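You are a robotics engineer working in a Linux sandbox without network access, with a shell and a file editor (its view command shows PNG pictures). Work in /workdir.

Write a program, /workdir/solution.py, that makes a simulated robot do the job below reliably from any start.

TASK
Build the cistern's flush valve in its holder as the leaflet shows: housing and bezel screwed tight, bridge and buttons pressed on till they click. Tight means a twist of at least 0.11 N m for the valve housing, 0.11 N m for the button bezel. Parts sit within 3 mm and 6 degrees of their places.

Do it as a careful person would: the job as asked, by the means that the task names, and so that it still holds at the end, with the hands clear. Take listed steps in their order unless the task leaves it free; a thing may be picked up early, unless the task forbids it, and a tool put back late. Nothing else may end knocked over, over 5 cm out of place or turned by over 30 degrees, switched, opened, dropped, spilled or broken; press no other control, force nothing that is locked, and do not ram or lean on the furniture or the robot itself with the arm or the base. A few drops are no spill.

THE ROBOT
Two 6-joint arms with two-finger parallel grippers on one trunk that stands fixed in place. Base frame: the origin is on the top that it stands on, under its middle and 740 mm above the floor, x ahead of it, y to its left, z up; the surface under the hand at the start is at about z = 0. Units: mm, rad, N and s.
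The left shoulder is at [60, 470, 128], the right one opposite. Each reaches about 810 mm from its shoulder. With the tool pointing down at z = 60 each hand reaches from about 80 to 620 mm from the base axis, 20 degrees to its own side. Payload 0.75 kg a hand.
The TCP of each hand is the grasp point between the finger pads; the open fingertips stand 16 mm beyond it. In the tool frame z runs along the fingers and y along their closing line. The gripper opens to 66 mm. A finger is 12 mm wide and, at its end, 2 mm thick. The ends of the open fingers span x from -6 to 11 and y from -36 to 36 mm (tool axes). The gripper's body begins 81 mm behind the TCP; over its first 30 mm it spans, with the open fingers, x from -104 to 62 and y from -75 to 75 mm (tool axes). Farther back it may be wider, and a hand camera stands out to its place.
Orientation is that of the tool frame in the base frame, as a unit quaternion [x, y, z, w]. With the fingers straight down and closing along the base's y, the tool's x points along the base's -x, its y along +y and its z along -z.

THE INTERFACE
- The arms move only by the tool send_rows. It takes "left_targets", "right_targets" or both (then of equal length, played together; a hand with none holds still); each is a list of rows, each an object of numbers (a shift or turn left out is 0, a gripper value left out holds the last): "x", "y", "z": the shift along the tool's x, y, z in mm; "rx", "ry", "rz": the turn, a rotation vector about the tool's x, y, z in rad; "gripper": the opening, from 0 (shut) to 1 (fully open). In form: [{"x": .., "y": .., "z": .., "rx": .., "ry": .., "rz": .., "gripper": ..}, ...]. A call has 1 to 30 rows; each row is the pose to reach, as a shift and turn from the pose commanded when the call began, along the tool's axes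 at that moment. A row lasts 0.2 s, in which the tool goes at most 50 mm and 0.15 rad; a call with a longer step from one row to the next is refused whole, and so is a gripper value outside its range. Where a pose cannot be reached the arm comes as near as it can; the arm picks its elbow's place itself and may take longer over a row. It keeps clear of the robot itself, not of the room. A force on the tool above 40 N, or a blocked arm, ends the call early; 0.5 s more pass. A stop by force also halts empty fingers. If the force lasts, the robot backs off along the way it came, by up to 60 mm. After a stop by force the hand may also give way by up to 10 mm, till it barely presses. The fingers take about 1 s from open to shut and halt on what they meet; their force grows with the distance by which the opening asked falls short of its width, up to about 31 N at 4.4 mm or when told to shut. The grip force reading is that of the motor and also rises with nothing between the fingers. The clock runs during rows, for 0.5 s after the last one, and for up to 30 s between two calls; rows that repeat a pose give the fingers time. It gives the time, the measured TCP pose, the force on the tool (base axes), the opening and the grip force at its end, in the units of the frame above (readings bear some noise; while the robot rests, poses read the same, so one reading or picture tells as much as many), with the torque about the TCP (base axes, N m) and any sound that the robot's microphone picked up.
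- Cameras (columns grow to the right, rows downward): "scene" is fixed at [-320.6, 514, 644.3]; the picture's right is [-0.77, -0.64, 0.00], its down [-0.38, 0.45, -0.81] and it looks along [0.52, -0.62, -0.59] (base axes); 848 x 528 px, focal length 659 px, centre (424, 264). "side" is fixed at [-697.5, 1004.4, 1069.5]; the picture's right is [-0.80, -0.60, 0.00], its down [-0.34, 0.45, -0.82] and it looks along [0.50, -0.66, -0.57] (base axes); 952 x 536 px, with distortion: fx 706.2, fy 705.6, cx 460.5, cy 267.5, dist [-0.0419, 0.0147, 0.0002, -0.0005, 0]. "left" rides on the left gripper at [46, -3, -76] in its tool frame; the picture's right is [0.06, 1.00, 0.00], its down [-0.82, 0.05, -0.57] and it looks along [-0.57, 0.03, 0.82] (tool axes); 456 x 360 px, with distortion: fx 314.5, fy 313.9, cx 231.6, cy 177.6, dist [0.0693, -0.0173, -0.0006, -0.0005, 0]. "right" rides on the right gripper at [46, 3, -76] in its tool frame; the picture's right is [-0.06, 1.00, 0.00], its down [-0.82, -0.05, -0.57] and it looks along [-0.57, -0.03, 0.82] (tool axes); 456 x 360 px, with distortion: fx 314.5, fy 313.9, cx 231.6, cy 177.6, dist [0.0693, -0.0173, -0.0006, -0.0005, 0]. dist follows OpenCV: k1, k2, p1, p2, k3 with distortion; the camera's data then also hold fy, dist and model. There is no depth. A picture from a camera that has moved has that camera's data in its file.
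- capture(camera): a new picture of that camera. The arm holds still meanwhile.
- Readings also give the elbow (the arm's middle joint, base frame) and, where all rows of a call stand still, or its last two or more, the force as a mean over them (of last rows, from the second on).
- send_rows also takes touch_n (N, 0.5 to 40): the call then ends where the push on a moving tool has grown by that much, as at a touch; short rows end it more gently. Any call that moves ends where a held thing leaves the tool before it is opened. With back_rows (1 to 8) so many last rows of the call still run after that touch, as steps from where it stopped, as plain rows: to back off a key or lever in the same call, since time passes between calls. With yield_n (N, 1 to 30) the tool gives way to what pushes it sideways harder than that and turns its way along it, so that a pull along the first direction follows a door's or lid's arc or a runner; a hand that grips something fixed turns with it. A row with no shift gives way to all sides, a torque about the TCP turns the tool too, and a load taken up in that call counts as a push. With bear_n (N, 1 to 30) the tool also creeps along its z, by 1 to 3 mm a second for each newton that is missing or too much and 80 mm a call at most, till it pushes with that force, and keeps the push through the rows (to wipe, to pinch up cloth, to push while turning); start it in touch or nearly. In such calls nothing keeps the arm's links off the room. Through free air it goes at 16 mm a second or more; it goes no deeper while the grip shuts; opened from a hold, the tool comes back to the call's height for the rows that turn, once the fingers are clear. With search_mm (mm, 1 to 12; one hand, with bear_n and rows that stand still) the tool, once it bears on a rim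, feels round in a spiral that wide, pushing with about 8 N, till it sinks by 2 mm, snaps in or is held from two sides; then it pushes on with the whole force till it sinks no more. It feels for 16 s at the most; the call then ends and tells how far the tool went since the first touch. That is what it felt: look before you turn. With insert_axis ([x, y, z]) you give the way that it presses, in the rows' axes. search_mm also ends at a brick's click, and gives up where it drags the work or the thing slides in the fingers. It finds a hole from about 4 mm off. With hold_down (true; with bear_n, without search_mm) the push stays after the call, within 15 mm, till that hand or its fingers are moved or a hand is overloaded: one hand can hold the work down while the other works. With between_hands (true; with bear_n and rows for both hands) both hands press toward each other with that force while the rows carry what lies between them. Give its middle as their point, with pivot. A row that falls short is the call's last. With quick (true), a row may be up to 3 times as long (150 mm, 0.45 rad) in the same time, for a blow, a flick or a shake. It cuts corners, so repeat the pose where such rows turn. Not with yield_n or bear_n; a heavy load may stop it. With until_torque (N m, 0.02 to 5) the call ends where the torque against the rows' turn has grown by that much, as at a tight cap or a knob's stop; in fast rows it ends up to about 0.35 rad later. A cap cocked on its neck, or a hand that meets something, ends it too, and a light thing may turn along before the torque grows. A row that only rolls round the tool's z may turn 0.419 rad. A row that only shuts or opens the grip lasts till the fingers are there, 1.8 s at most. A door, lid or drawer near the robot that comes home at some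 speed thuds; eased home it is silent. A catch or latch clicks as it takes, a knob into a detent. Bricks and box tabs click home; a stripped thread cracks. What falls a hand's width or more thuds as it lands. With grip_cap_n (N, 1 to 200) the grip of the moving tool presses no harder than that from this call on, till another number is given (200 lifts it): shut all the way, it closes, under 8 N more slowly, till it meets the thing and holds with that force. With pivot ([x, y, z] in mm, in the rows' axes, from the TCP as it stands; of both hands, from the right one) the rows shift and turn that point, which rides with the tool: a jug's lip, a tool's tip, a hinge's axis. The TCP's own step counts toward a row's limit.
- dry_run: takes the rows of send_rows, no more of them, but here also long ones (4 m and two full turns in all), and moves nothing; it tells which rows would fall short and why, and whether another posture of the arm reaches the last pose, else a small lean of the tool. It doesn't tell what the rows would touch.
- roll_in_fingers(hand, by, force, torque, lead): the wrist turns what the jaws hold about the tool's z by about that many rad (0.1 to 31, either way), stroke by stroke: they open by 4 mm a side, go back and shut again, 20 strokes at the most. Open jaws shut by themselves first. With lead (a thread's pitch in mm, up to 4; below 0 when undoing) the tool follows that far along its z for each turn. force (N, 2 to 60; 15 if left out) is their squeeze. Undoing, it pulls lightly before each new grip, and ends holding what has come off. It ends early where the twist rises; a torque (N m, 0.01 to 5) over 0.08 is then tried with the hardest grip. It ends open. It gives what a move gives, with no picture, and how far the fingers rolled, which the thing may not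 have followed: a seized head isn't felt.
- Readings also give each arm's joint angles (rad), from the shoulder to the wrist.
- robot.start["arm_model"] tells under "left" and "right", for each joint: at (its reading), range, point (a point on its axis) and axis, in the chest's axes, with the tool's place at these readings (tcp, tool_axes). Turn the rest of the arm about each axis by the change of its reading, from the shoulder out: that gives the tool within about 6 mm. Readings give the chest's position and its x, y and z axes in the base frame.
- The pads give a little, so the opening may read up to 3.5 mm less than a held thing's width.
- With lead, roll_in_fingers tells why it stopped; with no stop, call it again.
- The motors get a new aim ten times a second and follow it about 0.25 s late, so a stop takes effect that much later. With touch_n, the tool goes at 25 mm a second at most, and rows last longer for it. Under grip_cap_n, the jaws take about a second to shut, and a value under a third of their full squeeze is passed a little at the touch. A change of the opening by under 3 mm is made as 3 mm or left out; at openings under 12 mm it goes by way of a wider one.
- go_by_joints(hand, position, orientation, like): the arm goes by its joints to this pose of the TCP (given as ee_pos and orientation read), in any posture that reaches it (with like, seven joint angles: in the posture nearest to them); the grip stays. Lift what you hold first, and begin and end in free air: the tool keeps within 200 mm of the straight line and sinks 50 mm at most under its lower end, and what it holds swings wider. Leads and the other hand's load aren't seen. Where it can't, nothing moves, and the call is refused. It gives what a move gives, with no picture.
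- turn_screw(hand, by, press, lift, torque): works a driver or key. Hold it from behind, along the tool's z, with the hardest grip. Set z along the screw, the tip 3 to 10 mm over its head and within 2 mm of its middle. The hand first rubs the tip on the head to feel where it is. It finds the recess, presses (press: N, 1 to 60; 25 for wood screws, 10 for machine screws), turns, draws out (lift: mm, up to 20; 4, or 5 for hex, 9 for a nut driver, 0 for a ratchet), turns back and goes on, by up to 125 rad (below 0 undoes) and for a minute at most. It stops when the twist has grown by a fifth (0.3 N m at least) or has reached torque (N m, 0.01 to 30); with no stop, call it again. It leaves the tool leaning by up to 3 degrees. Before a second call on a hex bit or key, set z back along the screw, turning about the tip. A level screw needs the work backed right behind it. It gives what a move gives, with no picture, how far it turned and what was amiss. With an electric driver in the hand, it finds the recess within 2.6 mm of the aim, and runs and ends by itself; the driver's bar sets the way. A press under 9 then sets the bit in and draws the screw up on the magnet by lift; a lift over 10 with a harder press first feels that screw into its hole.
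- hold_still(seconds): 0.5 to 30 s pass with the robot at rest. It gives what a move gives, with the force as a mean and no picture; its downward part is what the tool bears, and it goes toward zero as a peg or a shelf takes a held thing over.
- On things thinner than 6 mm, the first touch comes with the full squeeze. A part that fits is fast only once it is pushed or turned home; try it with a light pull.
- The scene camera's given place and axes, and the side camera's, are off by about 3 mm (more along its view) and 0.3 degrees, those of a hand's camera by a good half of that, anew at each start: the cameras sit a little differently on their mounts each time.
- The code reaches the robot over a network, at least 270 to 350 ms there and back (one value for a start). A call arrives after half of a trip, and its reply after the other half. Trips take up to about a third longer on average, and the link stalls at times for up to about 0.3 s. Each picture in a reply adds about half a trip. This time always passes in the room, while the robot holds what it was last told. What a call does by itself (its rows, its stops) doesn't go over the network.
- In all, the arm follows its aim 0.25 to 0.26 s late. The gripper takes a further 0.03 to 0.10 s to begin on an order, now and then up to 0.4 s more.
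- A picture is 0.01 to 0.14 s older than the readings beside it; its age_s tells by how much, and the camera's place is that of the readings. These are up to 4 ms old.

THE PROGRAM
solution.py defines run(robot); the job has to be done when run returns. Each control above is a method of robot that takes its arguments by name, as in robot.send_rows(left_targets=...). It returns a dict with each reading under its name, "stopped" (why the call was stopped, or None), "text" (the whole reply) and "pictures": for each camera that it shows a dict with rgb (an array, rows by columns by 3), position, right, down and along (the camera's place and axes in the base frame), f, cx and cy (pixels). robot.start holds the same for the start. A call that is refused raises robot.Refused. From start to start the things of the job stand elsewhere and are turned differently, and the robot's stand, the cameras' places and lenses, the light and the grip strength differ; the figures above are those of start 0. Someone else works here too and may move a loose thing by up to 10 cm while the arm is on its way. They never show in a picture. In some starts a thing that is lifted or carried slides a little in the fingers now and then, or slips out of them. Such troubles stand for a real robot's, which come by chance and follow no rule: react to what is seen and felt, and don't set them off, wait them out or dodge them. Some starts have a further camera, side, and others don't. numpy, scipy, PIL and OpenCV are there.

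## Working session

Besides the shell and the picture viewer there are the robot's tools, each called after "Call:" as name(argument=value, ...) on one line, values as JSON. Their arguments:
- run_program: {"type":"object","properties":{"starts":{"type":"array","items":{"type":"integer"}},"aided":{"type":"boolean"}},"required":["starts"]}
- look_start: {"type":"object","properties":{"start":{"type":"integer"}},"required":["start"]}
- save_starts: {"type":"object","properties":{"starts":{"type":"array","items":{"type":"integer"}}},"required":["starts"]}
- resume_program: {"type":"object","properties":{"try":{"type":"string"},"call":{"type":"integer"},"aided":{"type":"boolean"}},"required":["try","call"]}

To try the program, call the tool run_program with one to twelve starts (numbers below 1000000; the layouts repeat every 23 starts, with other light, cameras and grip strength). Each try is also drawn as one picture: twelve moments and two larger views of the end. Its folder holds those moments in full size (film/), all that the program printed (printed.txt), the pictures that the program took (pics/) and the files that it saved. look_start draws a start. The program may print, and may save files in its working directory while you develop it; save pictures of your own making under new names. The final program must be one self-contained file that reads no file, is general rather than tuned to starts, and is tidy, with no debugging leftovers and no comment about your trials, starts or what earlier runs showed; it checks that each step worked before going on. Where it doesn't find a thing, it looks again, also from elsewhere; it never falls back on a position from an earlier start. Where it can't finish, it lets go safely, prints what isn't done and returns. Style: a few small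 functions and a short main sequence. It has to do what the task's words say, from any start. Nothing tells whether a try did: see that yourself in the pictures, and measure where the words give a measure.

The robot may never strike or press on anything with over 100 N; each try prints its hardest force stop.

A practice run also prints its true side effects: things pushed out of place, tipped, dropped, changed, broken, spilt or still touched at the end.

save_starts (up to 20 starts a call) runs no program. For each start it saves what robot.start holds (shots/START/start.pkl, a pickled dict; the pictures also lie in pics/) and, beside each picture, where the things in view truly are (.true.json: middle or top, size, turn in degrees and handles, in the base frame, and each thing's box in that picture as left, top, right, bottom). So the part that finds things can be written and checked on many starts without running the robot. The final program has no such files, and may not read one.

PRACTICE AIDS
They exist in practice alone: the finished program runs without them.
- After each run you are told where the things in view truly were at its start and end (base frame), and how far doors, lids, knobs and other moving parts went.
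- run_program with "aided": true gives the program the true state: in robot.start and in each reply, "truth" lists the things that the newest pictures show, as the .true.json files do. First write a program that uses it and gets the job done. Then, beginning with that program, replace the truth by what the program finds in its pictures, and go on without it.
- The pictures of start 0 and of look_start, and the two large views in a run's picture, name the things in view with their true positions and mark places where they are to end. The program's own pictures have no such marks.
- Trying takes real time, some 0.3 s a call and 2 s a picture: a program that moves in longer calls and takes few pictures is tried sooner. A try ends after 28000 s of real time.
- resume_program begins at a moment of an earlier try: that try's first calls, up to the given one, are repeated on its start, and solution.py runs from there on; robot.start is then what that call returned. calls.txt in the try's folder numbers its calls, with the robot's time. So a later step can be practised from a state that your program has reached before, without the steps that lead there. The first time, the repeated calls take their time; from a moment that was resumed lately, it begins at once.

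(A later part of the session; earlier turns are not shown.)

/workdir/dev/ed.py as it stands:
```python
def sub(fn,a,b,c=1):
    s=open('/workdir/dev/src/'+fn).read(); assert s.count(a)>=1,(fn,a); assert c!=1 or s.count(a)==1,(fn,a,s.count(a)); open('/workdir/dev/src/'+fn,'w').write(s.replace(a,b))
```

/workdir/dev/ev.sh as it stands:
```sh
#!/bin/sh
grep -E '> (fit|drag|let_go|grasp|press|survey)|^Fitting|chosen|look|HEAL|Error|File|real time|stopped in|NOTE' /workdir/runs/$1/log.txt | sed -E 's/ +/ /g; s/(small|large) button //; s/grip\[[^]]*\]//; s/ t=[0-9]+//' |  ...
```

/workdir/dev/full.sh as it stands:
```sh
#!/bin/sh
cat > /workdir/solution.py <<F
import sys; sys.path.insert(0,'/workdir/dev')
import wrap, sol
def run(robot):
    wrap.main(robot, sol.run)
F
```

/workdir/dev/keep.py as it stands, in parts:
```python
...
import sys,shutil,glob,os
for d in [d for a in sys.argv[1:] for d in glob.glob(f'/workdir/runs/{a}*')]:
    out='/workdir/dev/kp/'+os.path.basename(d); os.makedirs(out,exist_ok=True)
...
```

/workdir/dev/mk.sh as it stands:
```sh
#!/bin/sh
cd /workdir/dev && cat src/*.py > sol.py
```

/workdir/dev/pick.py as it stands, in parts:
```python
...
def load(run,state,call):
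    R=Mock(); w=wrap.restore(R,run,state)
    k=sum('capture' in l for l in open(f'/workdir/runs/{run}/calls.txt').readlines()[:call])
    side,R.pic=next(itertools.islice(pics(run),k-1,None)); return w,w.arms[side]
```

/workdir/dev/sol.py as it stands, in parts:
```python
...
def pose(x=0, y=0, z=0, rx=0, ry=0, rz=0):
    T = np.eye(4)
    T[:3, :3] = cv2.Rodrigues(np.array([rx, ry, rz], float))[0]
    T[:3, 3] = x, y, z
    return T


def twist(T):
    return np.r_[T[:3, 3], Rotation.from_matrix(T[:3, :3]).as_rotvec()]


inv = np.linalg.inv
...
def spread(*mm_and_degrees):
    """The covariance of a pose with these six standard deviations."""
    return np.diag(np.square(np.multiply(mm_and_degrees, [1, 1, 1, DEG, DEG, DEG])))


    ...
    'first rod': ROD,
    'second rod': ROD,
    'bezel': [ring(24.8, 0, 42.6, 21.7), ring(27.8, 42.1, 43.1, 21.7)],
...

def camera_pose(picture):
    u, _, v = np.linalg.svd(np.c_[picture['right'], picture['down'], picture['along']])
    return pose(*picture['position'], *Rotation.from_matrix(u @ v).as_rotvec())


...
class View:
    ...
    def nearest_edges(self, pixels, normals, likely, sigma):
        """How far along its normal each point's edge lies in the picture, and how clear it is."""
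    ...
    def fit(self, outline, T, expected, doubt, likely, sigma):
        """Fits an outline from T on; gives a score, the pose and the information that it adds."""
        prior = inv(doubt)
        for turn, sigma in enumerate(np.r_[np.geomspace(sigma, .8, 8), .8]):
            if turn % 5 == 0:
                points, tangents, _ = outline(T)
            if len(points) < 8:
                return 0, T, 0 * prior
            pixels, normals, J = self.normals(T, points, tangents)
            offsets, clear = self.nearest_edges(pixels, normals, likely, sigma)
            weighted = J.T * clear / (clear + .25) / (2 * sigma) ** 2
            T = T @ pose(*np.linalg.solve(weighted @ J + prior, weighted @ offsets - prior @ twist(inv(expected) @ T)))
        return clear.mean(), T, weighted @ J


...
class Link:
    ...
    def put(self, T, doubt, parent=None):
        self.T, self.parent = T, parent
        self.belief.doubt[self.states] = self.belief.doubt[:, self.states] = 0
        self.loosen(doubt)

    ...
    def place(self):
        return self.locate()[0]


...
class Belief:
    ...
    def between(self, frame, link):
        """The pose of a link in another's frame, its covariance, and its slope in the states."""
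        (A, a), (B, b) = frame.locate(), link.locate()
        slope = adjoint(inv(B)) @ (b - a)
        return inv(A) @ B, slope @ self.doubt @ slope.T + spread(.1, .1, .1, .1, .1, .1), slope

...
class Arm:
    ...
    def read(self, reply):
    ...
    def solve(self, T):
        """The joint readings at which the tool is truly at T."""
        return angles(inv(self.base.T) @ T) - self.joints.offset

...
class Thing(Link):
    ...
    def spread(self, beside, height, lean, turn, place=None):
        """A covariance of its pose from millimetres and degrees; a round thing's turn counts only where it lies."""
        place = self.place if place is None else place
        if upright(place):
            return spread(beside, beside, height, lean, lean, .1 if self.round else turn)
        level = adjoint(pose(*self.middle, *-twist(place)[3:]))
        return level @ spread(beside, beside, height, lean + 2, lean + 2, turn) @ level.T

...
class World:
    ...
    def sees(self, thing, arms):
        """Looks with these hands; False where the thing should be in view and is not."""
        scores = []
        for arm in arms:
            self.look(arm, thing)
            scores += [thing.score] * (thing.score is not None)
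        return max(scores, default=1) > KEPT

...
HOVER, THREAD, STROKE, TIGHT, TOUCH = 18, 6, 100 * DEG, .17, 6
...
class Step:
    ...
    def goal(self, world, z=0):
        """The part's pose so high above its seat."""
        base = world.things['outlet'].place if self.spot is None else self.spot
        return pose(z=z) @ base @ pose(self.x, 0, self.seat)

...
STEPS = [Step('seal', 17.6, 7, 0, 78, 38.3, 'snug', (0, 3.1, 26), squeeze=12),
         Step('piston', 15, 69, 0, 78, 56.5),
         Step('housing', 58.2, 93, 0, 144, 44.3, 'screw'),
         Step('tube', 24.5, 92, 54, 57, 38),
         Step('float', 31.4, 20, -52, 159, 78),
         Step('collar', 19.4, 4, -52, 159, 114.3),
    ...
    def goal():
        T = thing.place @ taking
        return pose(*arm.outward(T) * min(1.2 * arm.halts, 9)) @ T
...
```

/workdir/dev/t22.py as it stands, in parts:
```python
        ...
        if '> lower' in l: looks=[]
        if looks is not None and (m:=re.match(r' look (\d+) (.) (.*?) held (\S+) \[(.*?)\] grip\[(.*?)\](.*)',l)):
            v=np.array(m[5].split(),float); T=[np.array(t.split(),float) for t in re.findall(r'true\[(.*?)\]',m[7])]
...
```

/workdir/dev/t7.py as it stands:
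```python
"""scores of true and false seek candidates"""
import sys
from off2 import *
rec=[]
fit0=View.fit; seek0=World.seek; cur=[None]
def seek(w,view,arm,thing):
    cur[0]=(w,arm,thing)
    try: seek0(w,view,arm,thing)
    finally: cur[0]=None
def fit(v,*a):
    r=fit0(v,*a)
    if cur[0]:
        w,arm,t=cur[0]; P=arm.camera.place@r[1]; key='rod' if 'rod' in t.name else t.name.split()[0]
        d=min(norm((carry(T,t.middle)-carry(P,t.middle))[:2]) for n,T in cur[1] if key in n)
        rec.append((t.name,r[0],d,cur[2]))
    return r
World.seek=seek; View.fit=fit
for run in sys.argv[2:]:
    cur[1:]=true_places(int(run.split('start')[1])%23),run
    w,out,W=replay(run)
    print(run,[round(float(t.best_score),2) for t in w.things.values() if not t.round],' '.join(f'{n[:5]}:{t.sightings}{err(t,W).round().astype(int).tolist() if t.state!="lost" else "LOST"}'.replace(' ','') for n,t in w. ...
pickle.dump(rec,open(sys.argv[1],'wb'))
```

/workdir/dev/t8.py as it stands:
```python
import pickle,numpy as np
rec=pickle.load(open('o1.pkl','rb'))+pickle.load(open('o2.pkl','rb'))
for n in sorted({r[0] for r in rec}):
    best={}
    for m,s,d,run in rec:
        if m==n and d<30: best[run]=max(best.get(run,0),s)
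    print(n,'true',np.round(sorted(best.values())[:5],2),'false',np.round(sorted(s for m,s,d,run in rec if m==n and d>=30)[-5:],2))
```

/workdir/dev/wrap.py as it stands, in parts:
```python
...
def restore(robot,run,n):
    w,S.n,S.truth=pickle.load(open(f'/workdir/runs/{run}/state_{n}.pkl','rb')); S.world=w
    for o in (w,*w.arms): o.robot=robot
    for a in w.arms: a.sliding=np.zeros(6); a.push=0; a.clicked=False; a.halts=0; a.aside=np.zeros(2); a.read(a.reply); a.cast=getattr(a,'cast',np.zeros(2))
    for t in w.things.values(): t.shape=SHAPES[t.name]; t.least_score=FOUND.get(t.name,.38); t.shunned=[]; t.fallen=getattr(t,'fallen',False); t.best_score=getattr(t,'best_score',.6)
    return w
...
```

```bash
cd /workdir/dev; cat src/d_arm.py; sed -n 1,160p src/a_geo.py
```

```text
STIFFNESS = np.array([200, 160, 130, 35, 65, 15])
FRICTION = np.array([[-.25, -2.5, -1.25, -.11, -.23, -.04], [.25, 1.1, 1, .11, .23, .04]])
ELBOW_ROOM = 660  # to either side of the holder, as a wall may stand at the table's end
FULL_GRIP = 200
ROW_KEYS = 'x', 'y', 'z', 'rx', 'ry', 'rz'
SHAKE = spread(.25, .25, .25, .08, .08, .08)


class Trouble(Exception):
    """A step has not worked."""


class Arm:
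    """One arm: where it truly is, and moves that allow for the friction in its soft joints."""

    def __init__(self, robot, belief, side):
        model, chest = robot.start['arm_model'][side], pose(*np.round(robot.start['chest position']))
        self.robot, self.side, self.shoulder = robot, side, chest @ pose(*model['point'][1])
        tool = chest @ pose(*model['tcp'], *Rotation.from_matrix(np.transpose(model['tool_axes'])).as_rotvec())
        self.mount = inv(tool) @ camera_pose(robot.start['pictures'][side])
        self.base = Link(belief, self.shoulder, spread(4, 4, 4, .4, .4, .4))
        self.joints = Joints(belief, None, np.diag(np.repeat([.4 * DEG, 2.5 * DEG], 3) ** 2), self.base)
        self.tool = Link(belief, pose(), SHAKE, self.joints)
        self.camera = Link(belief, self.mount, spread(1.5, 2.5, 2.5, .17, .17, .17), self.tool)
        self.load, self.clicked, self.halts, self.sliding, self.cast = None, False, 0, np.zeros(6), np.zeros(2)
        self.holder_y, self.answers = 0, {}
        self.read(robot.start)

    def read(self, reply):
        self.reply, self.width = reply, reply[self.side + '_width']
        turn = Rotation.from_quat(reply[self.side + '_orientation']).as_rotvec()
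        self.joints.read = angles(inv(self.shoulder) @ pose(*reply[self.side + '_ee_pos'], *turn))
        self.clicked |= any(sound in str(reply.get('heard')) for sound in ('snap', 'click'))
        self.halts += "robot's body" in reply.get('text', '')
        frames = chain(self.joints.read)
        wrench = np.r_[np.divide(reply[self.side + '_ft_force'], 1000), reply[self.side + '_moment']]
        self.torque = -wrench @ joint_twists(frames, frames[4][:3, 3])
        self.levers, band = joint_twists(frames, carry(frames[-1], TIPS))[:3] / 1000, FRICTION[1] - FRICTION[0] + .1
        self.push = ((self.torque - FRICTION[1]) / np.maximum(-self.levers[2], .2))[1:3].max()
        self.aside = np.linalg.lstsq((self.levers / band).T, (FRICTION.mean(0) - self.torque) / band)[0][:2]

    def has_lost_load(self):
        return self.load and self.width < self.load.width - 8

    def solve(self, T):
        """The joint readings at which the tool is truly at T."""
        return angles(inv(self.base.T) @ T) - self.joints.offset

    def tool_at(self, q):
        return self.base.T @ chain(q + self.joints.offset)[-1]

    def reaches(self, T):
        q = self.solve(T)
        return ((LOW < q) & (q < HIGH)).all() and self.elbow_room(q) > 0

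    def elbow_room(self, q):
        elbow_y = self.shoulder[1, 3] + UPPER_ARM * np.sin(q[0]) * np.sin(q[1] + ELBOW_BEND)
        return ELBOW_ROOM - abs(elbow_y - self.holder_y)

    def may_descend(self, T, width, margin):
        """The robot keeps the hand off its own base; asks it whether the hand may come down to T."""
        T, question = pose(*-margin * self.outward(T)) @ T, (T.tobytes(), width, margin)
        if norm((T - self.shoulder)[:2, 3]) < 250 and question not in self.answers:
            if abs(self.width - width) > 3:
                self.grip(width)
            way = [*np.linspace(self.joints.read, self.solve(pose(z=100) @ T), 5)[1:], self.solve(T)]
            self.answers[question] = 'short' not in self.call(self.robot.dry_run, way - self.joints.read)['text']
        return self.answers.get(question, True)

    def outward(self, T):
        out = (T - self.shoulder)[:3, 3] * [1, 1, 0]
        return out / norm(out)

    def polar(self, bearing, reach, z, tilt):
        """A tool pose in the arm's plane; bearing and outward tilt are in degrees."""
        x, y = self.shoulder[:2, 3]
        return pose(x, y, z, rz=-np.sign(y) * bearing * DEG) @ pose(reach, ry=np.pi - tilt * DEG)

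    def call(self, control, changes, width=None, **options):
        """Calls a control with rows that change the joints' aim by these amounts."""
        aim = self.joints.read + self.torque / STIFFNESS
        origin = inv(chain(aim)[-1])
        rows = [dict(zip(ROW_KEYS, twist(origin @ chain(aim + change)[-1]).tolist())) for change in changes]
        if width is not None:
            rows[0]['gripper'] = float(np.clip(width / OPEN, 0, 1))
        try:
            return control(**{self.side + '_targets': rows}, **options)
        except self.robot.Refused as refusal:
            raise Trouble(f'the {self.side} arm refuses: {refusal}') from refusal

    def send(self, changes, width=None, **options):
        self.read(self.call(self.robot.send_rows, changes, width, **options))
        self.tool.put(pose(), SHAKE, self.joints)
        if self.has_lost_load():
            raise Trouble(f'the {self.load.name} has slipped out of the fingers')

    def follow(self, path, **options):
        """Goes through these joint readings, leading each joint by what its friction holds back."""
        for first in range(0, len(path), 30):
            way, torque, changes = [self.joints.read, *path[first:first + 30]], self.torque, []
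            low = np.where(self.sliding < -.3 * DEG, torque, np.minimum(FRICTION[0], torque))
            high = np.where(self.sliding > .3 * DEG, torque, np.maximum(FRICTION[1], torque))
            for last, q in itertools.pairwise(way):
                torque = np.clip(torque + 4 * STIFFNESS * (q - last), low, high)
                changes.append(q - way[0] + (torque - self.torque) / STIFFNESS)
            self.send(changes, **options)
            self.sliding = self.joints.read - way[-4:][0]
            if self.reply['stopped']:
                raise Trouble(f"the {self.side} arm was stopped: {self.reply['stopped']}")

    def line(self, goal, step=12):
        """Goes straight to a tool pose; where it is pushed sideways, it gives way instead."""
        start, here = self.tool_at(self.joints.read), self.tool.place
        if norm(self.aside) > 4.5 + max(self.push, 0) / 8:
            goal = pose(*self.aside / 2, goal[2, 3] - here[2, 3]) @ here
        way = twist(inv(here) @ goal)
        count = int(3 + norm(way[:3]) / step + norm(way[3:]) / .1)
        self.follow([self.solve(start @ pose(*way * (i + 1) / count)) for i in range(count)])

    def strain(self, torque):
        """Brings the joints of an arm that bears on something to about these torques."""
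        change = .55 * (torque - self.torque) / STIFFNESS
        self.send([change / 2, change, change])

    def bear(self, down, sideways=(0, 0)):
        """Presses with these forces at the fingertips."""
        self.strain(FRICTION[1] * [0, 1, 1, 0, 0, 0] + [*sideways, -down] @ self.levers)

    def ease(self):
        """Takes back what the arm pushes with, so that it does not spring when it lets go."""
        for _ in range(3):
            self.strain(np.clip(self.torque, *FRICTION / 2))
            if self.push < 1 and norm(self.aside) < 2 and abs(self.torque[5]) < .12:
                return

    def roll(self, angle, step=.13, **options):
        """Rolls the wrist; gives the twist that it then exerts."""
        rows = np.linspace(0, [0, 0, 0, 0, 0, angle], 2 + int(abs(angle) / step))
        self.send([*rows[1:], rows[-1]], **options)
        return self.torque[5]

    def grip(self, width, force=FULL_GRIP):
        self.send([np.zeros(6)] * 3, width, grip_cap_n=force)


def joint_path(corners):
    """Row-sized steps along straight lines between sets of joint angles."""
    path = []
    for a, b in itertools.pairwise(corners):
        way = [joint_twists(frames, frames[-1][:3, 3]) @ (b - a) for frames in map(chain, (a, (a + b) / 2, b))]
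        count = int(.99 + max(max(norm(w[:3]) / 25, norm(w[3:]) / .11) for w in way))
        path += list(np.linspace(a, b, count + 1)[1:])
    return path + [corners[-1]]


"""Builds the cistern's flush valve in its holder, in the leaflet's order.

Every part is a small model of rings and boxes. The hand cameras fit these models to the edges
that they see, and one Kalman filter turns the fits into the places of the parts and the errors
of both arms. One hand sets a part while the other watches it. Units: mm, rad, N, N m.
"""
import collections
import contextlib
import dataclasses
import functools
import itertools

import cv2
import numpy as np
from scipy.spatial.transform import Rotation

DEG = np.pi / 180


# ---------------------------------------------------------------- poses

def pose(x=0, y=0, z=0, rx=0, ry=0, rz=0):
    T = np.eye(4)
    T[:3, :3] = cv2.Rodrigues(np.array([rx, ry, rz], float))[0]
    T[:3, 3] = x, y, z
    return T


def twist(T):
    return np.r_[T[:3, 3], Rotation.from_matrix(T[:3, :3]).as_rotvec()]


inv = np.linalg.inv


def carry(T, points):
    return np.asarray(points) @ T[:3, :3].T + T[:3, 3]


def adjoint(T):
    R = T[:3, :3]
    return np.block([[R, np.cross(T[:3, 3], R.T).T], [0 * R, R]])


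def upright(T):
    return T[2, 2] > .8


def norm(vectors):
    return np.sqrt(np.einsum('...i,...i', vectors, vectors))


def top(scored):
    return max(scored, key=lambda each: each[0])


def spread(*mm_and_degrees):
    """The covariance of a pose with these six standard deviations."""
    return np.diag(np.square(np.multiply(mm_and_degrees, [1, 1, 1, DEG, DEG, DEG])))


# ---------------------------------------------------------------- shapes

X, Y, RADIUS, BORE, FOOT, TOP, BEVEL, X0, X1, HALF_Y = range(10)


def ring(radius, foot, top, bore=0, x=0, y=0, bevel=0, xs=(-999, 999), half_y=999):
    """An upright, perhaps hollow cylinder, cut to a range of x and y about its axis."""
    return [x, y, radius, bore, foot, top, bevel, *xs, half_y]


def box(x0, x1, y0, y1, foot, top):
    dx, dy = abs(x1 - x0) / 2, abs(y1 - y0) / 2
    return ring(1.02 * np.hypot(dx, dy), foot, top, 0, (x0 + x1) / 2, (y0 + y1) / 2, 0, (-dx, dx), dy)


def rim(solid, angles, radius, z):
    x = solid[X] + np.clip(radius * np.cos(angles), solid[X0], solid[X1])
    y = solid[Y] + np.clip(radius * np.sin(angles), -solid[HALF_Y], solid[HALF_Y])
    return np.stack(np.broadcast_arrays(x, y, z), -1).reshape(-1, 3)


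def around(radius, step):
    count = max(12, int(2 * np.pi * radius / step))
    return (np.arange(count) + .5) * 2 * np.pi / count


def skin(shape, step=6):
    """Points all over the sides of a shape."""
    return np.vstack([rim(s, around(s[RADIUS], step), s[RADIUS],
                          np.linspace(s[FOOT], s[TOP], 2 + int((s[TOP] - s[FOOT]) / step))[:, None]) for s in shape])


def distance(shape, points):
    """How near the points come to a shape, its bores taken as filled."""
    x, y, z = points[:, :1] - shape[:, X], points[:, 1:2] - shape[:, Y], points[:, 2:]
    dx = np.maximum(np.maximum(shape[:, X0] - x, x - shape[:, X1]), 0)
    side = np.maximum(np.hypot(x, y) - shape[:, RADIUS], np.hypot(dx, np.maximum(abs(y) - shape[:, HALF_Y], 0)))
    return np.hypot(side, np.maximum(np.maximum(shape[:, FOOT] - z, z - shape[:, TOP]), 0)).min(initial=999)


def edges(shape, eye, step):
    """Points and tangents along the rims and the outline of a shape as seen from the eye."""
    points, tangents = [], []
    for s in shape:
        for radius, bevel in [(s[RADIUS], s[BEVEL]), (s[BORE], 0)][:1 + (s[BORE] > 0)]:
            a = around(radius, step)
            along = rim(s, a + .01, radius, 0) - rim(s, a - .01, radius, 0)
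            real = norm(along) > 1e-6
            sight = eye - rim(s, a, radius, s[TOP] - bevel)
            outward = np.cross(sight, along)[:, 2] / (norm(along) + 1e-9)
            outline, cut = real & ((bevel == 0) | (outward < 0)), bevel * (outward + sight[:, 2] < 0)
            points.append(rim(s, a, radius - cut, s[TOP] - bevel + cut)[outline])
            tangents.append(along[outline])
            if s[TOP] - s[FOOT] > 1:
                points.append(rim(s, a, radius, s[FOOT])[real])
                tangents.append(along[real])
        a = around(1, .025)
        flat = rim(s, a, s[RADIUS], eye[2]) - eye
        bearing = np.arctan2(np.cross(flat.mean(0), flat)[:, 2], flat @ flat.mean(0))
        heights = np.arange(s[FOOT] + step / 2, s[TOP] - s[BEVEL] - step / 3, step)
        points.append(rim(s, a[[bearing.argmin(), bearing.argmax()]], s[RADIUS], heights[:, None]))
        tangents.append(np.tile([0, 0, 1.], (2 * len(heights), 1)))
    tangents = np.vstack(tangents)
    return np.vstack(points), tangents / norm(tangents)[:, None]


def hidden(shape, points, eye, grow):
    """Which of the points a shape, grown by some millimetres, hides from the eye."""
    ray = (eye - points)[:, None] + 1e-9
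    start = points[:, None] - shape[:, [X, Y, X]] * [1, 1, 0]
    low = np.c_[shape[:, X0], -shape[:, HALF_Y], shape[:, FOOT]] - grow
    high = np.c_[shape[:, X1], shape[:, HALF_Y], shape[:, TOP] - shape[:, BEVEL] * (grow < 0)] + grow
    ends = np.sort([(low - start) / ray, (high - start) / ray], axis=0)
    a, b, c = ((u[..., :2] * v[..., :2]).sum(2) for u, v in ((ray, ray), (ray, start), (start, start)))
    root = np.sqrt(np.maximum(b * b - a * (c - (shape[:, RADIUS] + grow) ** 2), 0))
    enter = np.maximum(ends[0].max(2).clip(0), (-b - root) / a)
    leave = np.minimum(ends[1].min(2).clip(None, 1), (root - b) / a)
    widest = np.maximum((a * enter + 2 * b) * enter, (a * leave + 2 * b) * leave) + c
    bore = (shape[:, BORE] - grow) * (shape[:, BORE] > 0)
    return ((leave > enter) & (widest > bore ** 2) & (high[:, 2] > low[:, 2])).any(1)


def hand_shape(width):
    """The gripper in its tool frame: tapering fingers, rail, wrist and two camera blocks."""
    cuts = (0, 7, 15, 25, 37, 52, 70, 92)
    fingers = [box(max(-2 - .33 * b, -28), min(9 + .27 * b, 30), side * width / 2,
                   side * (width / 2 + min(1.5 + .44 * b, 27)), TIP - b, TIP - a)
               for a, b in zip(cuts, cuts[1:]) for side in (-1, 1)]
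    return np.array(fingers + [box(-22, 22, -75, 75, -112, -75), box(-38, 32, -32, 32, -225, -80),
                               box(20, 62, -14, 14, -100, -74), box(-106, -35, -23, 23, -140, -81)])


def finger_corners(width, side):
    """The corners of a finger's outline as its own hand's camera sees it."""
    corners = np.array([[-25.1, 6.5, -50], [-1.5, 0, 15.9], [8.7, .2, 16.2], [17.4, 22.6, -30]])
    return (corners + [0, width / 2, 0]) * [1, side, 1]


TIP, OPEN = 16, 66
```

```bash
cd /workdir/dev; cat ed.py; cat common.py | head -40; python - <<'E'
from ed import sub
sub('src/b_view.py','''        """Fits an outline from T on; gives a score, the pose and the information that it adds."""
        prior = inv(doubt)
''','''        """Fits an outline from T on; gives a score, the pose and the information that it adds.
        Blur makes a thing look larger or smaller by a part of a pixel, so that swell is fitted too."""
        prior, swell = block_diag(inv(doubt), SWELL ** -2), 0
''')
sub('src/b_view.py','''                return 0, T, 0 * prior
            pixels, normals, J = self.normals(T, points, tangents)
            offsets, clear = self.nearest_edges(pixels, normals, likely, sigma)
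            weighted = J.T * clear / (clear + .25) / (2 * sigma) ** 2
            T = T @ pose(*np.linalg.solve(weighted @ J + prior, weighted @ offsets - prior @ twist(inv(expected) @ T)))
        return clear.mean(), T, weighted @ J
''','''                return 0, T, 0 * doubt
            pixels, normals, J = self.normals(T, points, tangents)
            outward = ((pixels - pixels.mean(0)) * normals).sum(1)
            J = np.c_[J, outward / (abs(outward).mean() + 1)]
            offsets, clear = self.nearest_edges(pixels + swell * J[:, 6:] * normals, normals, likely, sigma)
            weighted = J.T * clear / (clear + .25) / (2 * sigma) ** 2
            gained, strayed = weighted @ J, np.r_[twist(inv(expected) @ T), swell]
            change = np.linalg.solve(gained + prior, weighted @ offsets - prior @ strayed)
            T, swell = T @ pose(*change[:6]), swell + change[6]
        return clear.mean(), T, (gained - np.outer(gained[6], gained[6]) / (gained + prior)[6, 6])[:6, :6]
''')
sub('src/b_view.py','''def camera_pose(picture):''','''SWELL = .5


def camera_pose(picture):''')
sub('src/a_geo.py','from scipy.spatial','from scipy.linalg import block_diag\nfrom scipy.spatial')
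E
sh mk.sh
cat > t24.py <<'E'
"""replays the final check of each step with different SWELL"""
import sys,glob,pickle,re,json,collections,os
import numpy as np, cv2, sol
from sol import *
np.set_printoptions(precision=1,suppress=True,linewidth=200)
class Fake:
    def __init__(s,run,n): s.run,s.n=run,n
    def capture(s,camera):
        for k in (s.n,s.n-1):
            f=f'{s.run}/pics/{k:03d}_{camera}'
            if os.path.exists(f+'.png'):
                d=json.load(open(f+'.json')); d['rgb']=cv2.imread(f+'.png')[...,::-1]; return {'pictures':{camera:d}}
        raise KeyError
sol.SWELL=float(sys.argv[1]); OFF=float(sys.argv[2]); D=collections.defaultdict(list)
for run in sorted(f for a in sys.argv[3:] for f in glob.glob(f'/workdir/runs/{a}*')):
    fits=re.findall(r'^> fit (.*) #(\d+)',open(run+'/log.txt').read(),re.M)
    for (name,_),(nxt,n) in zip(fits,fits[1:]):
        if name==nxt and name!='second rod': continue
        w,_,_=pickle.load(open(f'{run}/state_{n}.pkl','rb')); n=int(n)
        if name==nxt: n=max(int(k) for k in re.findall(r' look (\d+)',open(run+'/log.txt').read()) if int(k)<=n)
        w.robot=Fake(run,n); st=[s for s in STEPS if s.name==name][0]; t=w.things[name]
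        for x in w.things.values(): x.fallen=False; x.sightings=5; x.best_score=.9
        sunk=THREAD*(st.joint=='screw')
        t.put(pose(st.x,0,st.seat-sunk-OFF),t.spread(1,2.5,1.5,2),w.things['outlet']); t.state='set'
        try: w.sees(t,w.arms)
        except KeyError: continue
        m=pose(*t.middle); slack=np.sqrt(w.belief.between(t.parent,t)[1][2,2])
        x,y,z,*_=twist(inv(st.goal(w)@m)@t.place@m)
        D[name].append((x,y,z+sunk+OFF,slack,t.score or 0))
for n,L in D.items():
    a=np.array(L); print(f'{n:13s}',len(a),'xy max',np.hypot(a[:,0],a[:,1]).max().round(1),'z',np.percentile(a[:,2],[0,25,50,75,100]),'z-slack max',(a[:,2]-a[:,3]).max().round(1),'slack',np.percentile(a[:,3],[0,50,100]),'score',(100*np.percentile(a[:,4],[0,50])).round(),'rejected',(a[:,2]-a[:,3]>2.5).sum())
E
export OMP_NUM_THREADS=1; (timeout 550 python t24.py .001 0 039 040 047 > o1.txt 2>&1 &  timeout 550 python t24.py .5 0 039 040 047 > o2.txt 2>&1; wait); cat o1.txt o2.txt
```

```text
def sub(fn,a,b,c=1):
    s=open('/workdir/dev/src/'+fn).read(); assert s.count(a)>=1,(fn,a); assert c!=1 or s.count(a)==1,(fn,a,s.count(a)); open('/workdir/dev/src/'+fn,'w').write(s.replace(a,b))
import json, pickle, glob, os, numpy as np, cv2
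def truth(s):
    T={}
    for f in sorted(glob.glob(f'/workdir/shots/{s}/pics/*.true.json')):
        for t in json.load(open(f))['things']:
            n=t['name']
            if n=='push rod':
                n='rod %d %d'%tuple(t['centre'][:2])
            T[n]=t
    return T
def start(s):
    return pickle.load(open(f'/workdir/shots/{s}/start.pkl','rb'))
def sheet(ims, cols, out='/workdir/dev/m.png', scale=1.0):
    h=max(i.shape[0] for i in ims); w=max(i.shape[1] for i in ims)
    ims=[cv2.copyMakeBorder(i,0,h-i.shape[0],0,w-i.shape[1],cv2.BORDER_CONSTANT) for i in ims]
    while len(ims)%cols: ims.append(np.zeros_like(ims[0]))
    m=np.vstack([np.hstack(ims[i:i+cols]) for i in range(0,len(ims),cols)])
    if scale!=1: m=cv2.resize(m,None,fx=scale,fy=scale,interpolation=cv2.INTER_CUBIC if scale>1 else cv2.INTER_AREA)
    cv2.imwrite(out,m)
def plot(series,title='',w=300,h=220,line=True):
    im=np.full((h,w,3),255,np.uint8); X=np.hstack([s[0] for s in series]); Y=np.hstack([s[1] for s in series])
    x0,x1,y0,y1=X.min(),X.max()+1e-9,Y.min(),Y.max()+1e-9
    for (x,y),col in zip(series,[(200,0,0),(0,0,220),(0,150,0),(0,0,0),(200,0,200),(0,160,200)]*3):
        p=np.c_[10+(np.array(x)-x0)/(x1-x0)*(w-20),h-20-(np.array(y)-y0)/(y1-y0)*(h-40)].astype(np.int32)
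        if line: cv2.polylines(im,[p],False,col,1,cv2.LINE_AA)
        for q in p: cv2.circle(im,tuple(map(int,q)),2,col,-1)
    cv2.putText(im,title,(5,13),0,.42,(0,0,0)); cv2.putText(im,'x %.2f..%.2f y %.2f..%.2f'%(x0,x1,y0,y1),(5,h-4),0,.42,(0,0,0))
    return im
second rod    2 xy max 0.0 z [-0. -0. -0.  0.  0.] z-slack max -2.5 slack [2.5 2.5 2.5] score [0. 0.] rejected 0
collar        1 xy max 0.0 z [-0. -0. -0. -0. -0.] z-slack max -2.5 slack [2.5 2.5 2.5] score [0. 0.] rejected 0
float         1 xy max 0.0 z [0. 0. 0. 0. 0.] z-slack max -2.5 slack [2.5 2.5 2.5] score [0. 0.] rejected 0
bridge        2 xy max 0.0 z [-0.  0.  0.  0.  0.] z-slack max -2.5 slack [2.5 2.5 2.5] score [12. 14.] rejected 0
first rod     1 xy max 0.0 z [-0. -0. -0. -0. -0.] z-slack max -2.5 slack [2.5 2.5 2.5] score [0. 0.] rejected 0
small button  1 xy max 0.0 z [-0. -0. -0. -0. -0.] z-slack max -2.5 slack [2.5 2.5 2.5] score [0. 0.] rejected 0
second rod    2 xy max 0.0 z [-0. -0. -0.  0.  0.] z-slack max -2.5 slack [2.5 2.5 2.5] score [0. 0.] rejected 0
collar        1 xy max 0.0 z [-0. -0. -0. -0. -0.] z-slack max -2.5 slack [2.5 2.5 2.5] score [0. 0.] rejected 0
float         1 xy max 0.0 z [0. 0. 0. 0. 0.] z-slack max -2.5 slack [2.5 2.5 2.5] score [0. 0.] rejected 0
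bridge        2 xy max 0.0 z [-0.  0.  0.  0.  0.] z-slack max -2.5 slack [2.5 2.5 2.5] score [12. 14.] rejected 0
first rod     1 xy max 0.0 z [-0. -0. -0. -0. -0.] z-slack max -2.5 slack [2.5 2.5 2.5] score [0. 0.] rejected 0
small button  1 xy max 0.0 z [-0. -0. -0. -0. -0.] z-slack max -2.5 slack [2.5 2.5 2.5] score [0. 0.] rejected 0Traceback (most recent call last):
  File "<stdin>", line 2, in <module>
  File "/workdir/dev/ed.py", line 2, in sub
    s=open('/workdir/dev/src/'+fn).read(); assert s.count(a)>=1,(fn,a); assert c!=1 or s.count(a)==1,(fn,a,s.count(a)); open('/workdir/dev/src/'+fn,'w').write(s.replace(a,b))
      ~~~~^^^^^^^^^^^^^^^^^^^^^^^^
FileNotFoundError: [Errno 2] No such file or directory: '/workdir/dev/src/src/b_view.py'
```

```bash
cd /workdir/dev; python - <<'E'
from ed import sub
sub('b_view.py','''        """Fits an outline from T on; gives a score, the pose and the information that it adds."""
        prior = inv(doubt)
''','''        """Fits an outline from T on; gives a score, the pose and the information that it adds.
        Blur makes a thing look larger or smaller by a part of a pixel, so that swell is fitted too."""
        prior, swell = block_diag(inv(doubt), SWELL ** -2), 0
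''')
sub('b_view.py','''                return 0, T, 0 * prior
            pixels, normals, J = self.normals(T, points, tangents)
            offsets, clear = self.nearest_edges(pixels, normals, likely, sigma)
            weighted = J.T * clear / (clear + .25) / (2 * sigma) ** 2
            T = T @ pose(*np.linalg.solve(weighted @ J + prior, weighted @ offsets - prior @ twist(inv(expected) @ T)))
        return clear.mean(), T, weighted @ J
''','''                return 0, T, 0 * doubt
            pixels, normals, J = self.normals(T, points, tangents)
            outward = ((pixels - pixels.mean(0)) * normals).sum(1)
            J = np.c_[J, outward / (abs(outward).mean() + 1)]
            offsets, clear = self.nearest_edges(pixels + swell * J[:, 6:] * normals, normals, likely, sigma)
            weighted = J.T * clear / (clear + .25) / (2 * sigma) ** 2
            gained, strayed = weighted @ J, np.r_[twist(inv(expected) @ T), swell]
            change = np.linalg.solve(gained + prior, weighted @ offsets - prior @ strayed)
            T, swell = T @ pose(*change[:6]), swell + change[6]
        return clear.mean(), T, (gained - np.outer(gained[6], gained[6]) / (gained + prior)[6, 6])[:6, :6]
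''')
sub('b_view.py','''def camera_pose(picture):''','''SWELL = .5


def camera_pose(picture):''')
sub('a_geo.py','from scipy.spatial','from scipy.linalg import block_diag\nfrom scipy.spatial')
E
sh mk.sh; r=../runs/047_start226; ls $r/pics/*.png | xargs -n1 basename | head -30 | tr '\n' ' '; echo; grep -o -E ' look [0-9]+ .' $r/log.txt | head -24 | tr '\n' ' '; ls $r/pics/*.png | tail -2;  grep -o -E ' look [0-9]+ .' $r/log.txt | tail -2
```

```text
000_left.png 000_right.png 000_scene.png 000_side.png 002_left.png 005_right.png 007_left.png 010_left.png 013_left.png 015_left.png 018_left.png 020_left.png 023_left.png 025_left.png 028_right.png 030_right.png 034_right.png 037_right.png 039_right.png 042_right.png 044_right.png 047_right.png 051_left.png 056_left.png 060_left.png 065_left.png 067_left.png 069_right.png 071_left.png 072_right.png 
 look 6 l  look 8 l  look 10 l  look 12 l  look 14 l  look 16 l  look 18 l  look 20 l  look 22 r  look 24 r  look 26 r  look 28 r  look 30 r  look 32 r  look 34 r  look 36 r  look 39 l  look 43 l  look 47 l  look 50 l  look 52 l  look 53 r  look 55 l  look 56 r ../runs/047_start226/pics/798_right.png
../runs/047_start226/pics/799_left.png
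 look 741 r
 look 742 lxargs: basename: terminated by signal 13
```

```bash
cd /workdir/dev; python - <<'E'
s=open('t24.py').read()
s=s.replace('''    def __init__(s,run,n): s.run,s.n=run,n
    def capture(s,camera):
        for k in (s.n,s.n-1):
            f=f'{s.run}/pics/{k:03d}_{camera}'
            if os.path.exists(f+'.png'):
''','''    def __init__(s,run,n):
        pics=sorted((f[:-4] for f in glob.glob(run+'/pics/*.png') if '/000_' not in f),key=lambda f:int(os.path.basename(f).split('_')[0]))[2:]
        s.n=n; s.pics=dict(zip(map(int,re.findall(r' look (\\d+)',open(run+'/log.txt').read())),pics))
    def capture(s,camera):
        for k in (s.n,s.n-1):
            f=s.pics.get(k,'')
            if f.endswith(camera):
''')
open('t24.py','w').write(s)
E
export OMP_NUM_THREADS=1; (timeout 550 python t24.py .001 0 039 040 047 > o1.txt 2>&1 &  timeout 550 python t24.py .5 0 039 040 047 > o2.txt 2>&1; wait); cat o1.txt; echo; cat o2.txt
```

```text
seal          18 xy max 0.8 z [0.3 0.5 0.5 0.6 0.9] z-slack max 0.6 slack [0.3 0.3 0.3] score [59. 71.] rejected 0
piston        18 xy max 0.9 z [-0.   0.1  0.2  0.3  0.7] z-slack max 0.4 slack [0.3 0.3 0.3] score [49. 62.] rejected 0
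housing       18 xy max 0.7 z [-0.3  0.1  0.2  0.2  0.4] z-slack max 0.0 slack [0.2 0.4 0.5] score [44. 61.] rejected 0
tube          18 xy max 0.8 z [-1.1 -0.8 -0.7 -0.4  0.5] z-slack max 0.2 slack [0.4 0.4 0.4] score [46. 57.] rejected 0
float         18 xy max 0.6 z [0.2 0.4 0.6 0.7 0.9] z-slack max 0.3 slack [0.6 0.6 0.6] score [0. 0.] rejected 0
collar        18 xy max 0.7 z [-0.7 -0.4 -0.   0.2  0.7] z-slack max -0.5 slack [1.  1.1 1.2] score [0. 0.] rejected 0
bridge        18 xy max 0.6 z [-0.   0.   0.2  0.2  0.4] z-slack max 0.1 slack [0.2 0.3 0.3] score [41. 59.] rejected 0
first rod     18 xy max 0.6 z [-0.4 -0.2 -0.1 -0.1  0.4] z-slack max -0.1 slack [0.4 0.5 0.5] score [41. 58.] rejected 0
second rod    23 xy max 1.5 z [-0.3 -0.1  0.1  4.5  5.9] z-slack max 4.0 slack [0.4 0.6 2. ] score [33. 54.] rejected 6
bezel         17 xy max 0.6 z [-0.8 -0.7 -0.6 -0.5  0.2] z-slack max -0.1 slack [0.3 0.3 0.3] score [41. 53.] rejected 0
small button  16 xy max 1.8 z [-1.2  0.2  0.4  0.5  1.1] z-slack max 0.8 slack [0.3 0.3 1.2] score [50. 59.] rejected 0

seal          18 xy max 0.8 z [0.3 0.4 0.5 0.6 1. ] z-slack max 0.6 slack [0.4 0.4 0.4] score [59. 72.] rejected 0
piston        18 xy max 0.8 z [-0.3 -0.1 -0.1  0.   0.5] z-slack max 0.2 slack [0.3 0.3 0.3] score [50. 63.] rejected 0
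housing       18 xy max 1.1 z [-0.6  0.   0.1  0.2  0.4] z-slack max 0.1 slack [0.3 0.6 0.6] score [46. 61.] rejected 0
tube          18 xy max 0.7 z [-1.5 -1.1 -1.  -0.9  0.2] z-slack max -0.2 slack [0.4 0.4 0.5] score [45. 63.] rejected 0
float         18 xy max 0.6 z [0.4 0.6 0.7 0.8 1. ] z-slack max -0.3 slack [1.1 1.2 1.3] score [0. 0.] rejected 0
collar        18 xy max 0.6 z [-0.4 -0.1  0.1  0.5  0.8] z-slack max -0.9 slack [1.5 1.6 1.8] score [0. 0.] rejected 0
bridge        18 xy max 0.6 z [0.  0.1 0.2 0.3 0.4] z-slack max 0.1 slack [0.3 0.3 0.3] score [41. 59.] rejected 0
first rod     18 xy max 0.6 z [-0.4 -0.2 -0.2 -0.1  0.3] z-slack max -0.2 slack [0.5 0.5 0.5] score [42. 59.] rejected 0
second rod    23 xy max 0.6 z [-0.5 -0.3 -0.   0.1  0.4] z-slack max -0.0 slack [0.5 0.6 0.7] score [44. 57.] rejected 0
bezel         17 xy max 0.6 z [-0.8 -0.6 -0.4 -0.3  0.5] z-slack max 0.2 slack [0.3 0.3 0.3] score [42. 52.] rejected 0
small button  16 xy max 1.9 z [-0.9  0.3  0.4  0.6  1.1] z-slack max 0.8 slack [0.3 0.4 2.2] score [51. 59.] rejected 0
```

```bash
cd /workdir/dev; export OMP_NUM_THREADS=1; (timeout 550 python t24.py .001 5 039 040 047 > o1.txt 2>&1 &  timeout 550 python t24.py .5 5 039 040 047 > o2.txt 2>&1; wait); cat o1.txt; echo; cat o2.txt; cat sc.sh; cat sc.txt | tail -30 | cut -c1-200
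```

```text
seal          18 xy max 0.0 z [-0. -0. -0.  0.  0.] z-slack max -2.5 slack [2.5 2.5 2.5] score [0. 0.] rejected 0
piston        18 xy max 0.9 z [4.9 5.  5.1 5.1 5.6] z-slack max 5.3 slack [0.3 0.3 0.3] score [49. 62.] rejected 18
housing       18 xy max 1.3 z [4.  4.8 4.8 4.9 5.2] z-slack max 4.9 slack [0.3 0.4 0.4] score [44. 62.] rejected 18
tube          18 xy max 0.9 z [3.4 4.9 5.2 5.7 5.8] z-slack max 5.1 slack [0.4 0.7 0.8] score [43. 62.] rejected 18
float         18 xy max 0.7 z [4.6 5.  5.1 5.4 5.5] z-slack max 4.9 slack [0.6 0.6 0.7] score [0. 0.] rejected 18
collar        18 xy max 0.9 z [3.2 3.5 3.8 3.9 4.3] z-slack max 3.3 slack [1.  1.1 1.3] score [0. 0.] rejected 12
bridge        18 xy max 0.6 z [4.9 5.  5.  5.2 5.2] z-slack max 4.9 slack [0.2 0.3 0.3] score [41. 59.] rejected 18
first rod     18 xy max 1.0 z [4.4 4.4 4.6 4.7 8.2] z-slack max 6.5 slack [0.4 0.5 1.7] score [39. 58.] rejected 18
second rod    23 xy max 1.4 z [0.  4.3 5.  5.4 9.7] z-slack max 7.8 slack [0.4 1.5 2.5] score [32. 51.] rejected 20
bezel         17 xy max 2.0 z [0.3 4.2 4.2 4.3 5. ] z-slack max 4.8 slack [0.3 0.3 0.5] score [23. 53.] rejected 13
small button  16 xy max 1.8 z [3.8 5.1 5.3 5.5 6. ] z-slack max 5.7 slack [0.3 0.3 1.2] score [50. 60.] rejected 16

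seal          18 xy max 0.0 z [-0. -0. -0.  0.  0.] z-slack max -2.5 slack [2.5 2.5 2.5] score [0. 0.] rejected 0
piston        18 xy max 0.8 z [4.6 4.8 4.9 4.9 5.4] z-slack max 5.1 slack [0.3 0.3 0.3] score [50. 63.] rejected 18
housing       18 xy max 2.3 z [3.2 4.5 4.6 4.8 5.3] z-slack max 5.0 slack [0.3 0.6 0.6] score [46. 61.] rejected 18
tube          18 xy max 0.7 z [2.  3.1 3.6 3.7 4.4] z-slack max 4.0 slack [0.4 1.5 1.6] score [32. 62.] rejected 4
float         18 xy max 0.9 z [4.1 4.4 4.5 4.6 4.7] z-slack max 3.5 slack [1.1 1.2 1.3] score [0. 0.] rejected 18
collar        18 xy max 1.1 z [2.3 2.7 3.  3.1 3.7] z-slack max 2.2 slack [1.5 1.6 1.8] score [0. 0.] rejected 0
bridge        18 xy max 0.6 z [4.9 5.  5.1 5.2 5.3] z-slack max 5.0 slack [0.3 0.3 0.3] score [41. 59.] rejected 18
first rod     18 xy max 0.6 z [3.5 4.3 4.5 4.6 4.9] z-slack max 4.5 slack [0.5 0.5 0.5] score [40. 59.] rejected 18
second rod    23 xy max 1.5 z [1.1 2.5 3.2 3.5 5.2] z-slack max 4.8 slack [0.5 1.8 1.9] score [42. 56.] rejected 2
bezel         17 xy max 2.0 z [0.6 4.1 4.3 4.4 5.3] z-slack max 5.0 slack [0.3 0.3 1. ] score [24. 53.] rejected 13
small button  16 xy max 1.9 z [3.9 5.1 5.3 5.4 6. ] z-slack max 5.7 slack [0.3 0.4 2.2] score [51. 60.] rejected 15
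export OMP_NUM_THREADS=1; cd /workdir/dev; L=${@:-$(ls sv | sed 's/.pkl//')}; L=$(echo $L | tr ' ' '\n'); (python t7.py o1.pkl $(echo "$L" | sed -n '1~2p') > o1.txt &  python t7.py o2.pkl $(echo "$L" | sed -n '2~2p') > o2.txt; wait); cat o1.txt o2.txt; python t8.py
028_start54 [0.74, 0.65, 0.69, 0.79, 0.73] 
028_start58 [0.76, 0.62, 0.63, 0.76, 0.79] housi:1[0,-1,0]
028_start60 [0.81, 0.66, 0.65, 0.74, 0.78] 
028_start66 [0.77, 0.65, 0.62, 0.75, 0.77] 
008_start10 [0.78, 0.56, 0.53, 0.7, 0.67] 
008_start2 [0.77, 0.64, 0.63, 0.77, 0.8] small:1[-1,-1,0]
008_start21 [0.75, 0.58, 0.49, 0.63, 0.64] small:1[0,1,0]
008_start4 [0.75, 0.65, 0.63, 0.77, 0.71] small:1[-3,0,0]
008_start8 [0.73, 0.61, 0.6, 0.75, 0.63] 
027_start2 [0.77, 0.64, 0.66, 0.76, 0.86] small:1[0,1,0]
027_start8 [0.73, 0.62, 0.64, 0.75, 0.59] 
028_start51 [0.73, 0.62, 0.62, 0.75, 0.78] 
028_start53 [0.76, 0.64, 0.61, 0.8, 0.77] housi:1[4,0,0]
028_start56 [0.8, 0.64, 0.65, 0.82, 0.68] housi:0LOST colla:1[-4,-1,0]
028_start59 [0.76, 0.64, 0.63, 0.79, 0.71] 
028_start65 [0.71, 0.58, 0.57, 0.71, 0.77] small:1[0,-2,0]
028_start67 [0.8, 0.67, 0.65, 0.81, 0.65] small:1[2,0,0]
bezel true [0.55 0.59 0.6  0.61 0.61] false [0.26 0.3  0.31 0.33 0.63]
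bridge true [0.46 0.46 0.48 0.48 0.49] false [0.26 0.26 0.28 0.29 0.29]
collar true [0.53 0.59 0.59 0.6  0.62] false [0.14 0.19 0.19 0.21 0.22]
first rod true [0.48 0.49 0.51 0.52 0.52] false [0.16]
float true [0.66 0.69 0.72 0.73 0.73] false [0.31 0.33 0.34 0.37 0.38]
housing true [0.59 0.62 0.63 0.65 0.66] false [0.27 0.28 0.33 0.34 0.37]
large button true [0.63 0.63 0.64 0.65 0.66] false [0.49 0.49 0.52 0.53 0.59]
outlet true [0.51 0.52 0.53 0.53 0.54] false [0.47 0.47 0.47 0.47 0.55]
piston true [0.54 0.54 0.56 0.64 0.64] false [0.05 0.11 0.11 0.12 0.15]
seal true [0.57 0.63 0.66 0.66 0.67] false [0.65 0.65 0.65 0.65]
second rod true [0.4  0.43 0.46 0.47 0.47] false [0.16]
small button true [0.59 0.63 0.64 0.65 0.66] false [0.35 0.36 0.36 0.38 0.38]
tube true [0.6  0.6  0.6  0.61 0.61] false [0.39 0.39 0.4  0.43 0.46]
```

```bash
cd /workdir/dev; export OMP_NUM_THREADS=1; (timeout 550 python t24.py .3 0 039 040 047 > o1.txt 2>&1 &  timeout 550 python t24.py .3 5 039 040 047 > o2.txt 2>&1; wait); grep -E "tube|collar|rod" o1.txt o2.txt; cp sc.txt sc_old.txt; (sh sc.sh > sc.txt 2>&1 &) ; sleep 400; tail -14 sc.txt
```

```text
o1.txt:tube          18 xy max 0.7 z [-1.3 -1.1 -0.8 -0.7  0.2] z-slack max -0.2 slack [0.4 0.4 0.5] score [46. 62.] rejected 0
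o1.txt:collar        18 xy max 0.6 z [-0.6 -0.2  0.   0.4  0.7] z-slack max -0.8 slack [1.3 1.4 1.5] score [0. 0.] rejected 0
o1.txt:first rod     18 xy max 0.6 z [-0.3 -0.2 -0.2 -0.1  0.3] z-slack max -0.2 slack [0.4 0.5 0.5] score [42. 59.] rejected 0
o1.txt:second rod    23 xy max 0.6 z [-0.4 -0.2  0.   0.1  0.4] z-slack max -0.0 slack [0.4 0.6 0.7] score [41. 53.] rejected 0
o2.txt:tube          18 xy max 0.7 z [2.7 3.9 4.4 4.6 4.9] z-slack max 4.5 slack [0.4 1.2 1.3] score [37. 63.] rejected 17
o2.txt:collar        18 xy max 1.0 z [2.8 3.2 3.4 3.5 4. ] z-slack max 2.7 slack [1.3 1.4 1.5] score [0. 0.] rejected 1
o2.txt:first rod     18 xy max 0.6 z [3.9 4.4 4.5 4.6 4.9] z-slack max 4.5 slack [0.4 0.5 0.5] score [39. 60.] rejected 18
o2.txt:second rod    23 xy max 0.7 z [2.6 3.4 4.2 4.5 5.2] z-slack max 4.8 slack [0.4 1.7 1.8] score [40. 52.] rejected 9
028_start67 [0.8, 0.66, 0.65, 0.81, 0.63] small:1[2,0,0]
bezel true [0.59 0.62 0.62 0.63 0.63] false [0.28 0.29 0.3  0.36 0.39]
bridge true [0.46 0.46 0.48 0.48 0.49] false [0.27 0.27 0.29 0.32 0.33]
collar true [0.56 0.58 0.59 0.6  0.6 ] false [0.15 0.19 0.2  0.21 0.23]
first rod true [0.49 0.5  0.52 0.52 0.53] false [0.17]
float true [0.68 0.71 0.72 0.73 0.73] false [0.31 0.34 0.35 0.37 0.39]
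housing true [0.6  0.63 0.64 0.65 0.65] false [0.3  0.3  0.31 0.34 0.36]
large button true [0.63 0.64 0.66 0.66 0.66] false [0.48 0.49 0.5  0.52 0.55]
outlet true [0.51 0.52 0.53 0.54 0.54] false [0.47 0.47 0.48 0.5  0.55]
piston true [0.54 0.55 0.57 0.64 0.64] false [0.06 0.13 0.14 0.15]
seal true [0.58 0.66 0.66 0.67 0.67] false [0.65 0.65 0.65 0.65]
second rod true [0.4  0.44 0.46 0.46 0.47] false [0.17]
small button true [0.6  0.62 0.63 0.63 0.67] false [0.38 0.38 0.38 0.39 0.41]
tube true [0.6  0.62 0.64 0.66 0.66] false [0.4  0.4  0.43 0.43 0.51]
```

```bash
cd /workdir/dev; python - <<'E'
from ed import sub
sub('b_view.py','SWELL = .5','SWELL = .35')
E
sh mk.sh; cp -r src src_048; sh full.sh
```

```text
(no output)
```

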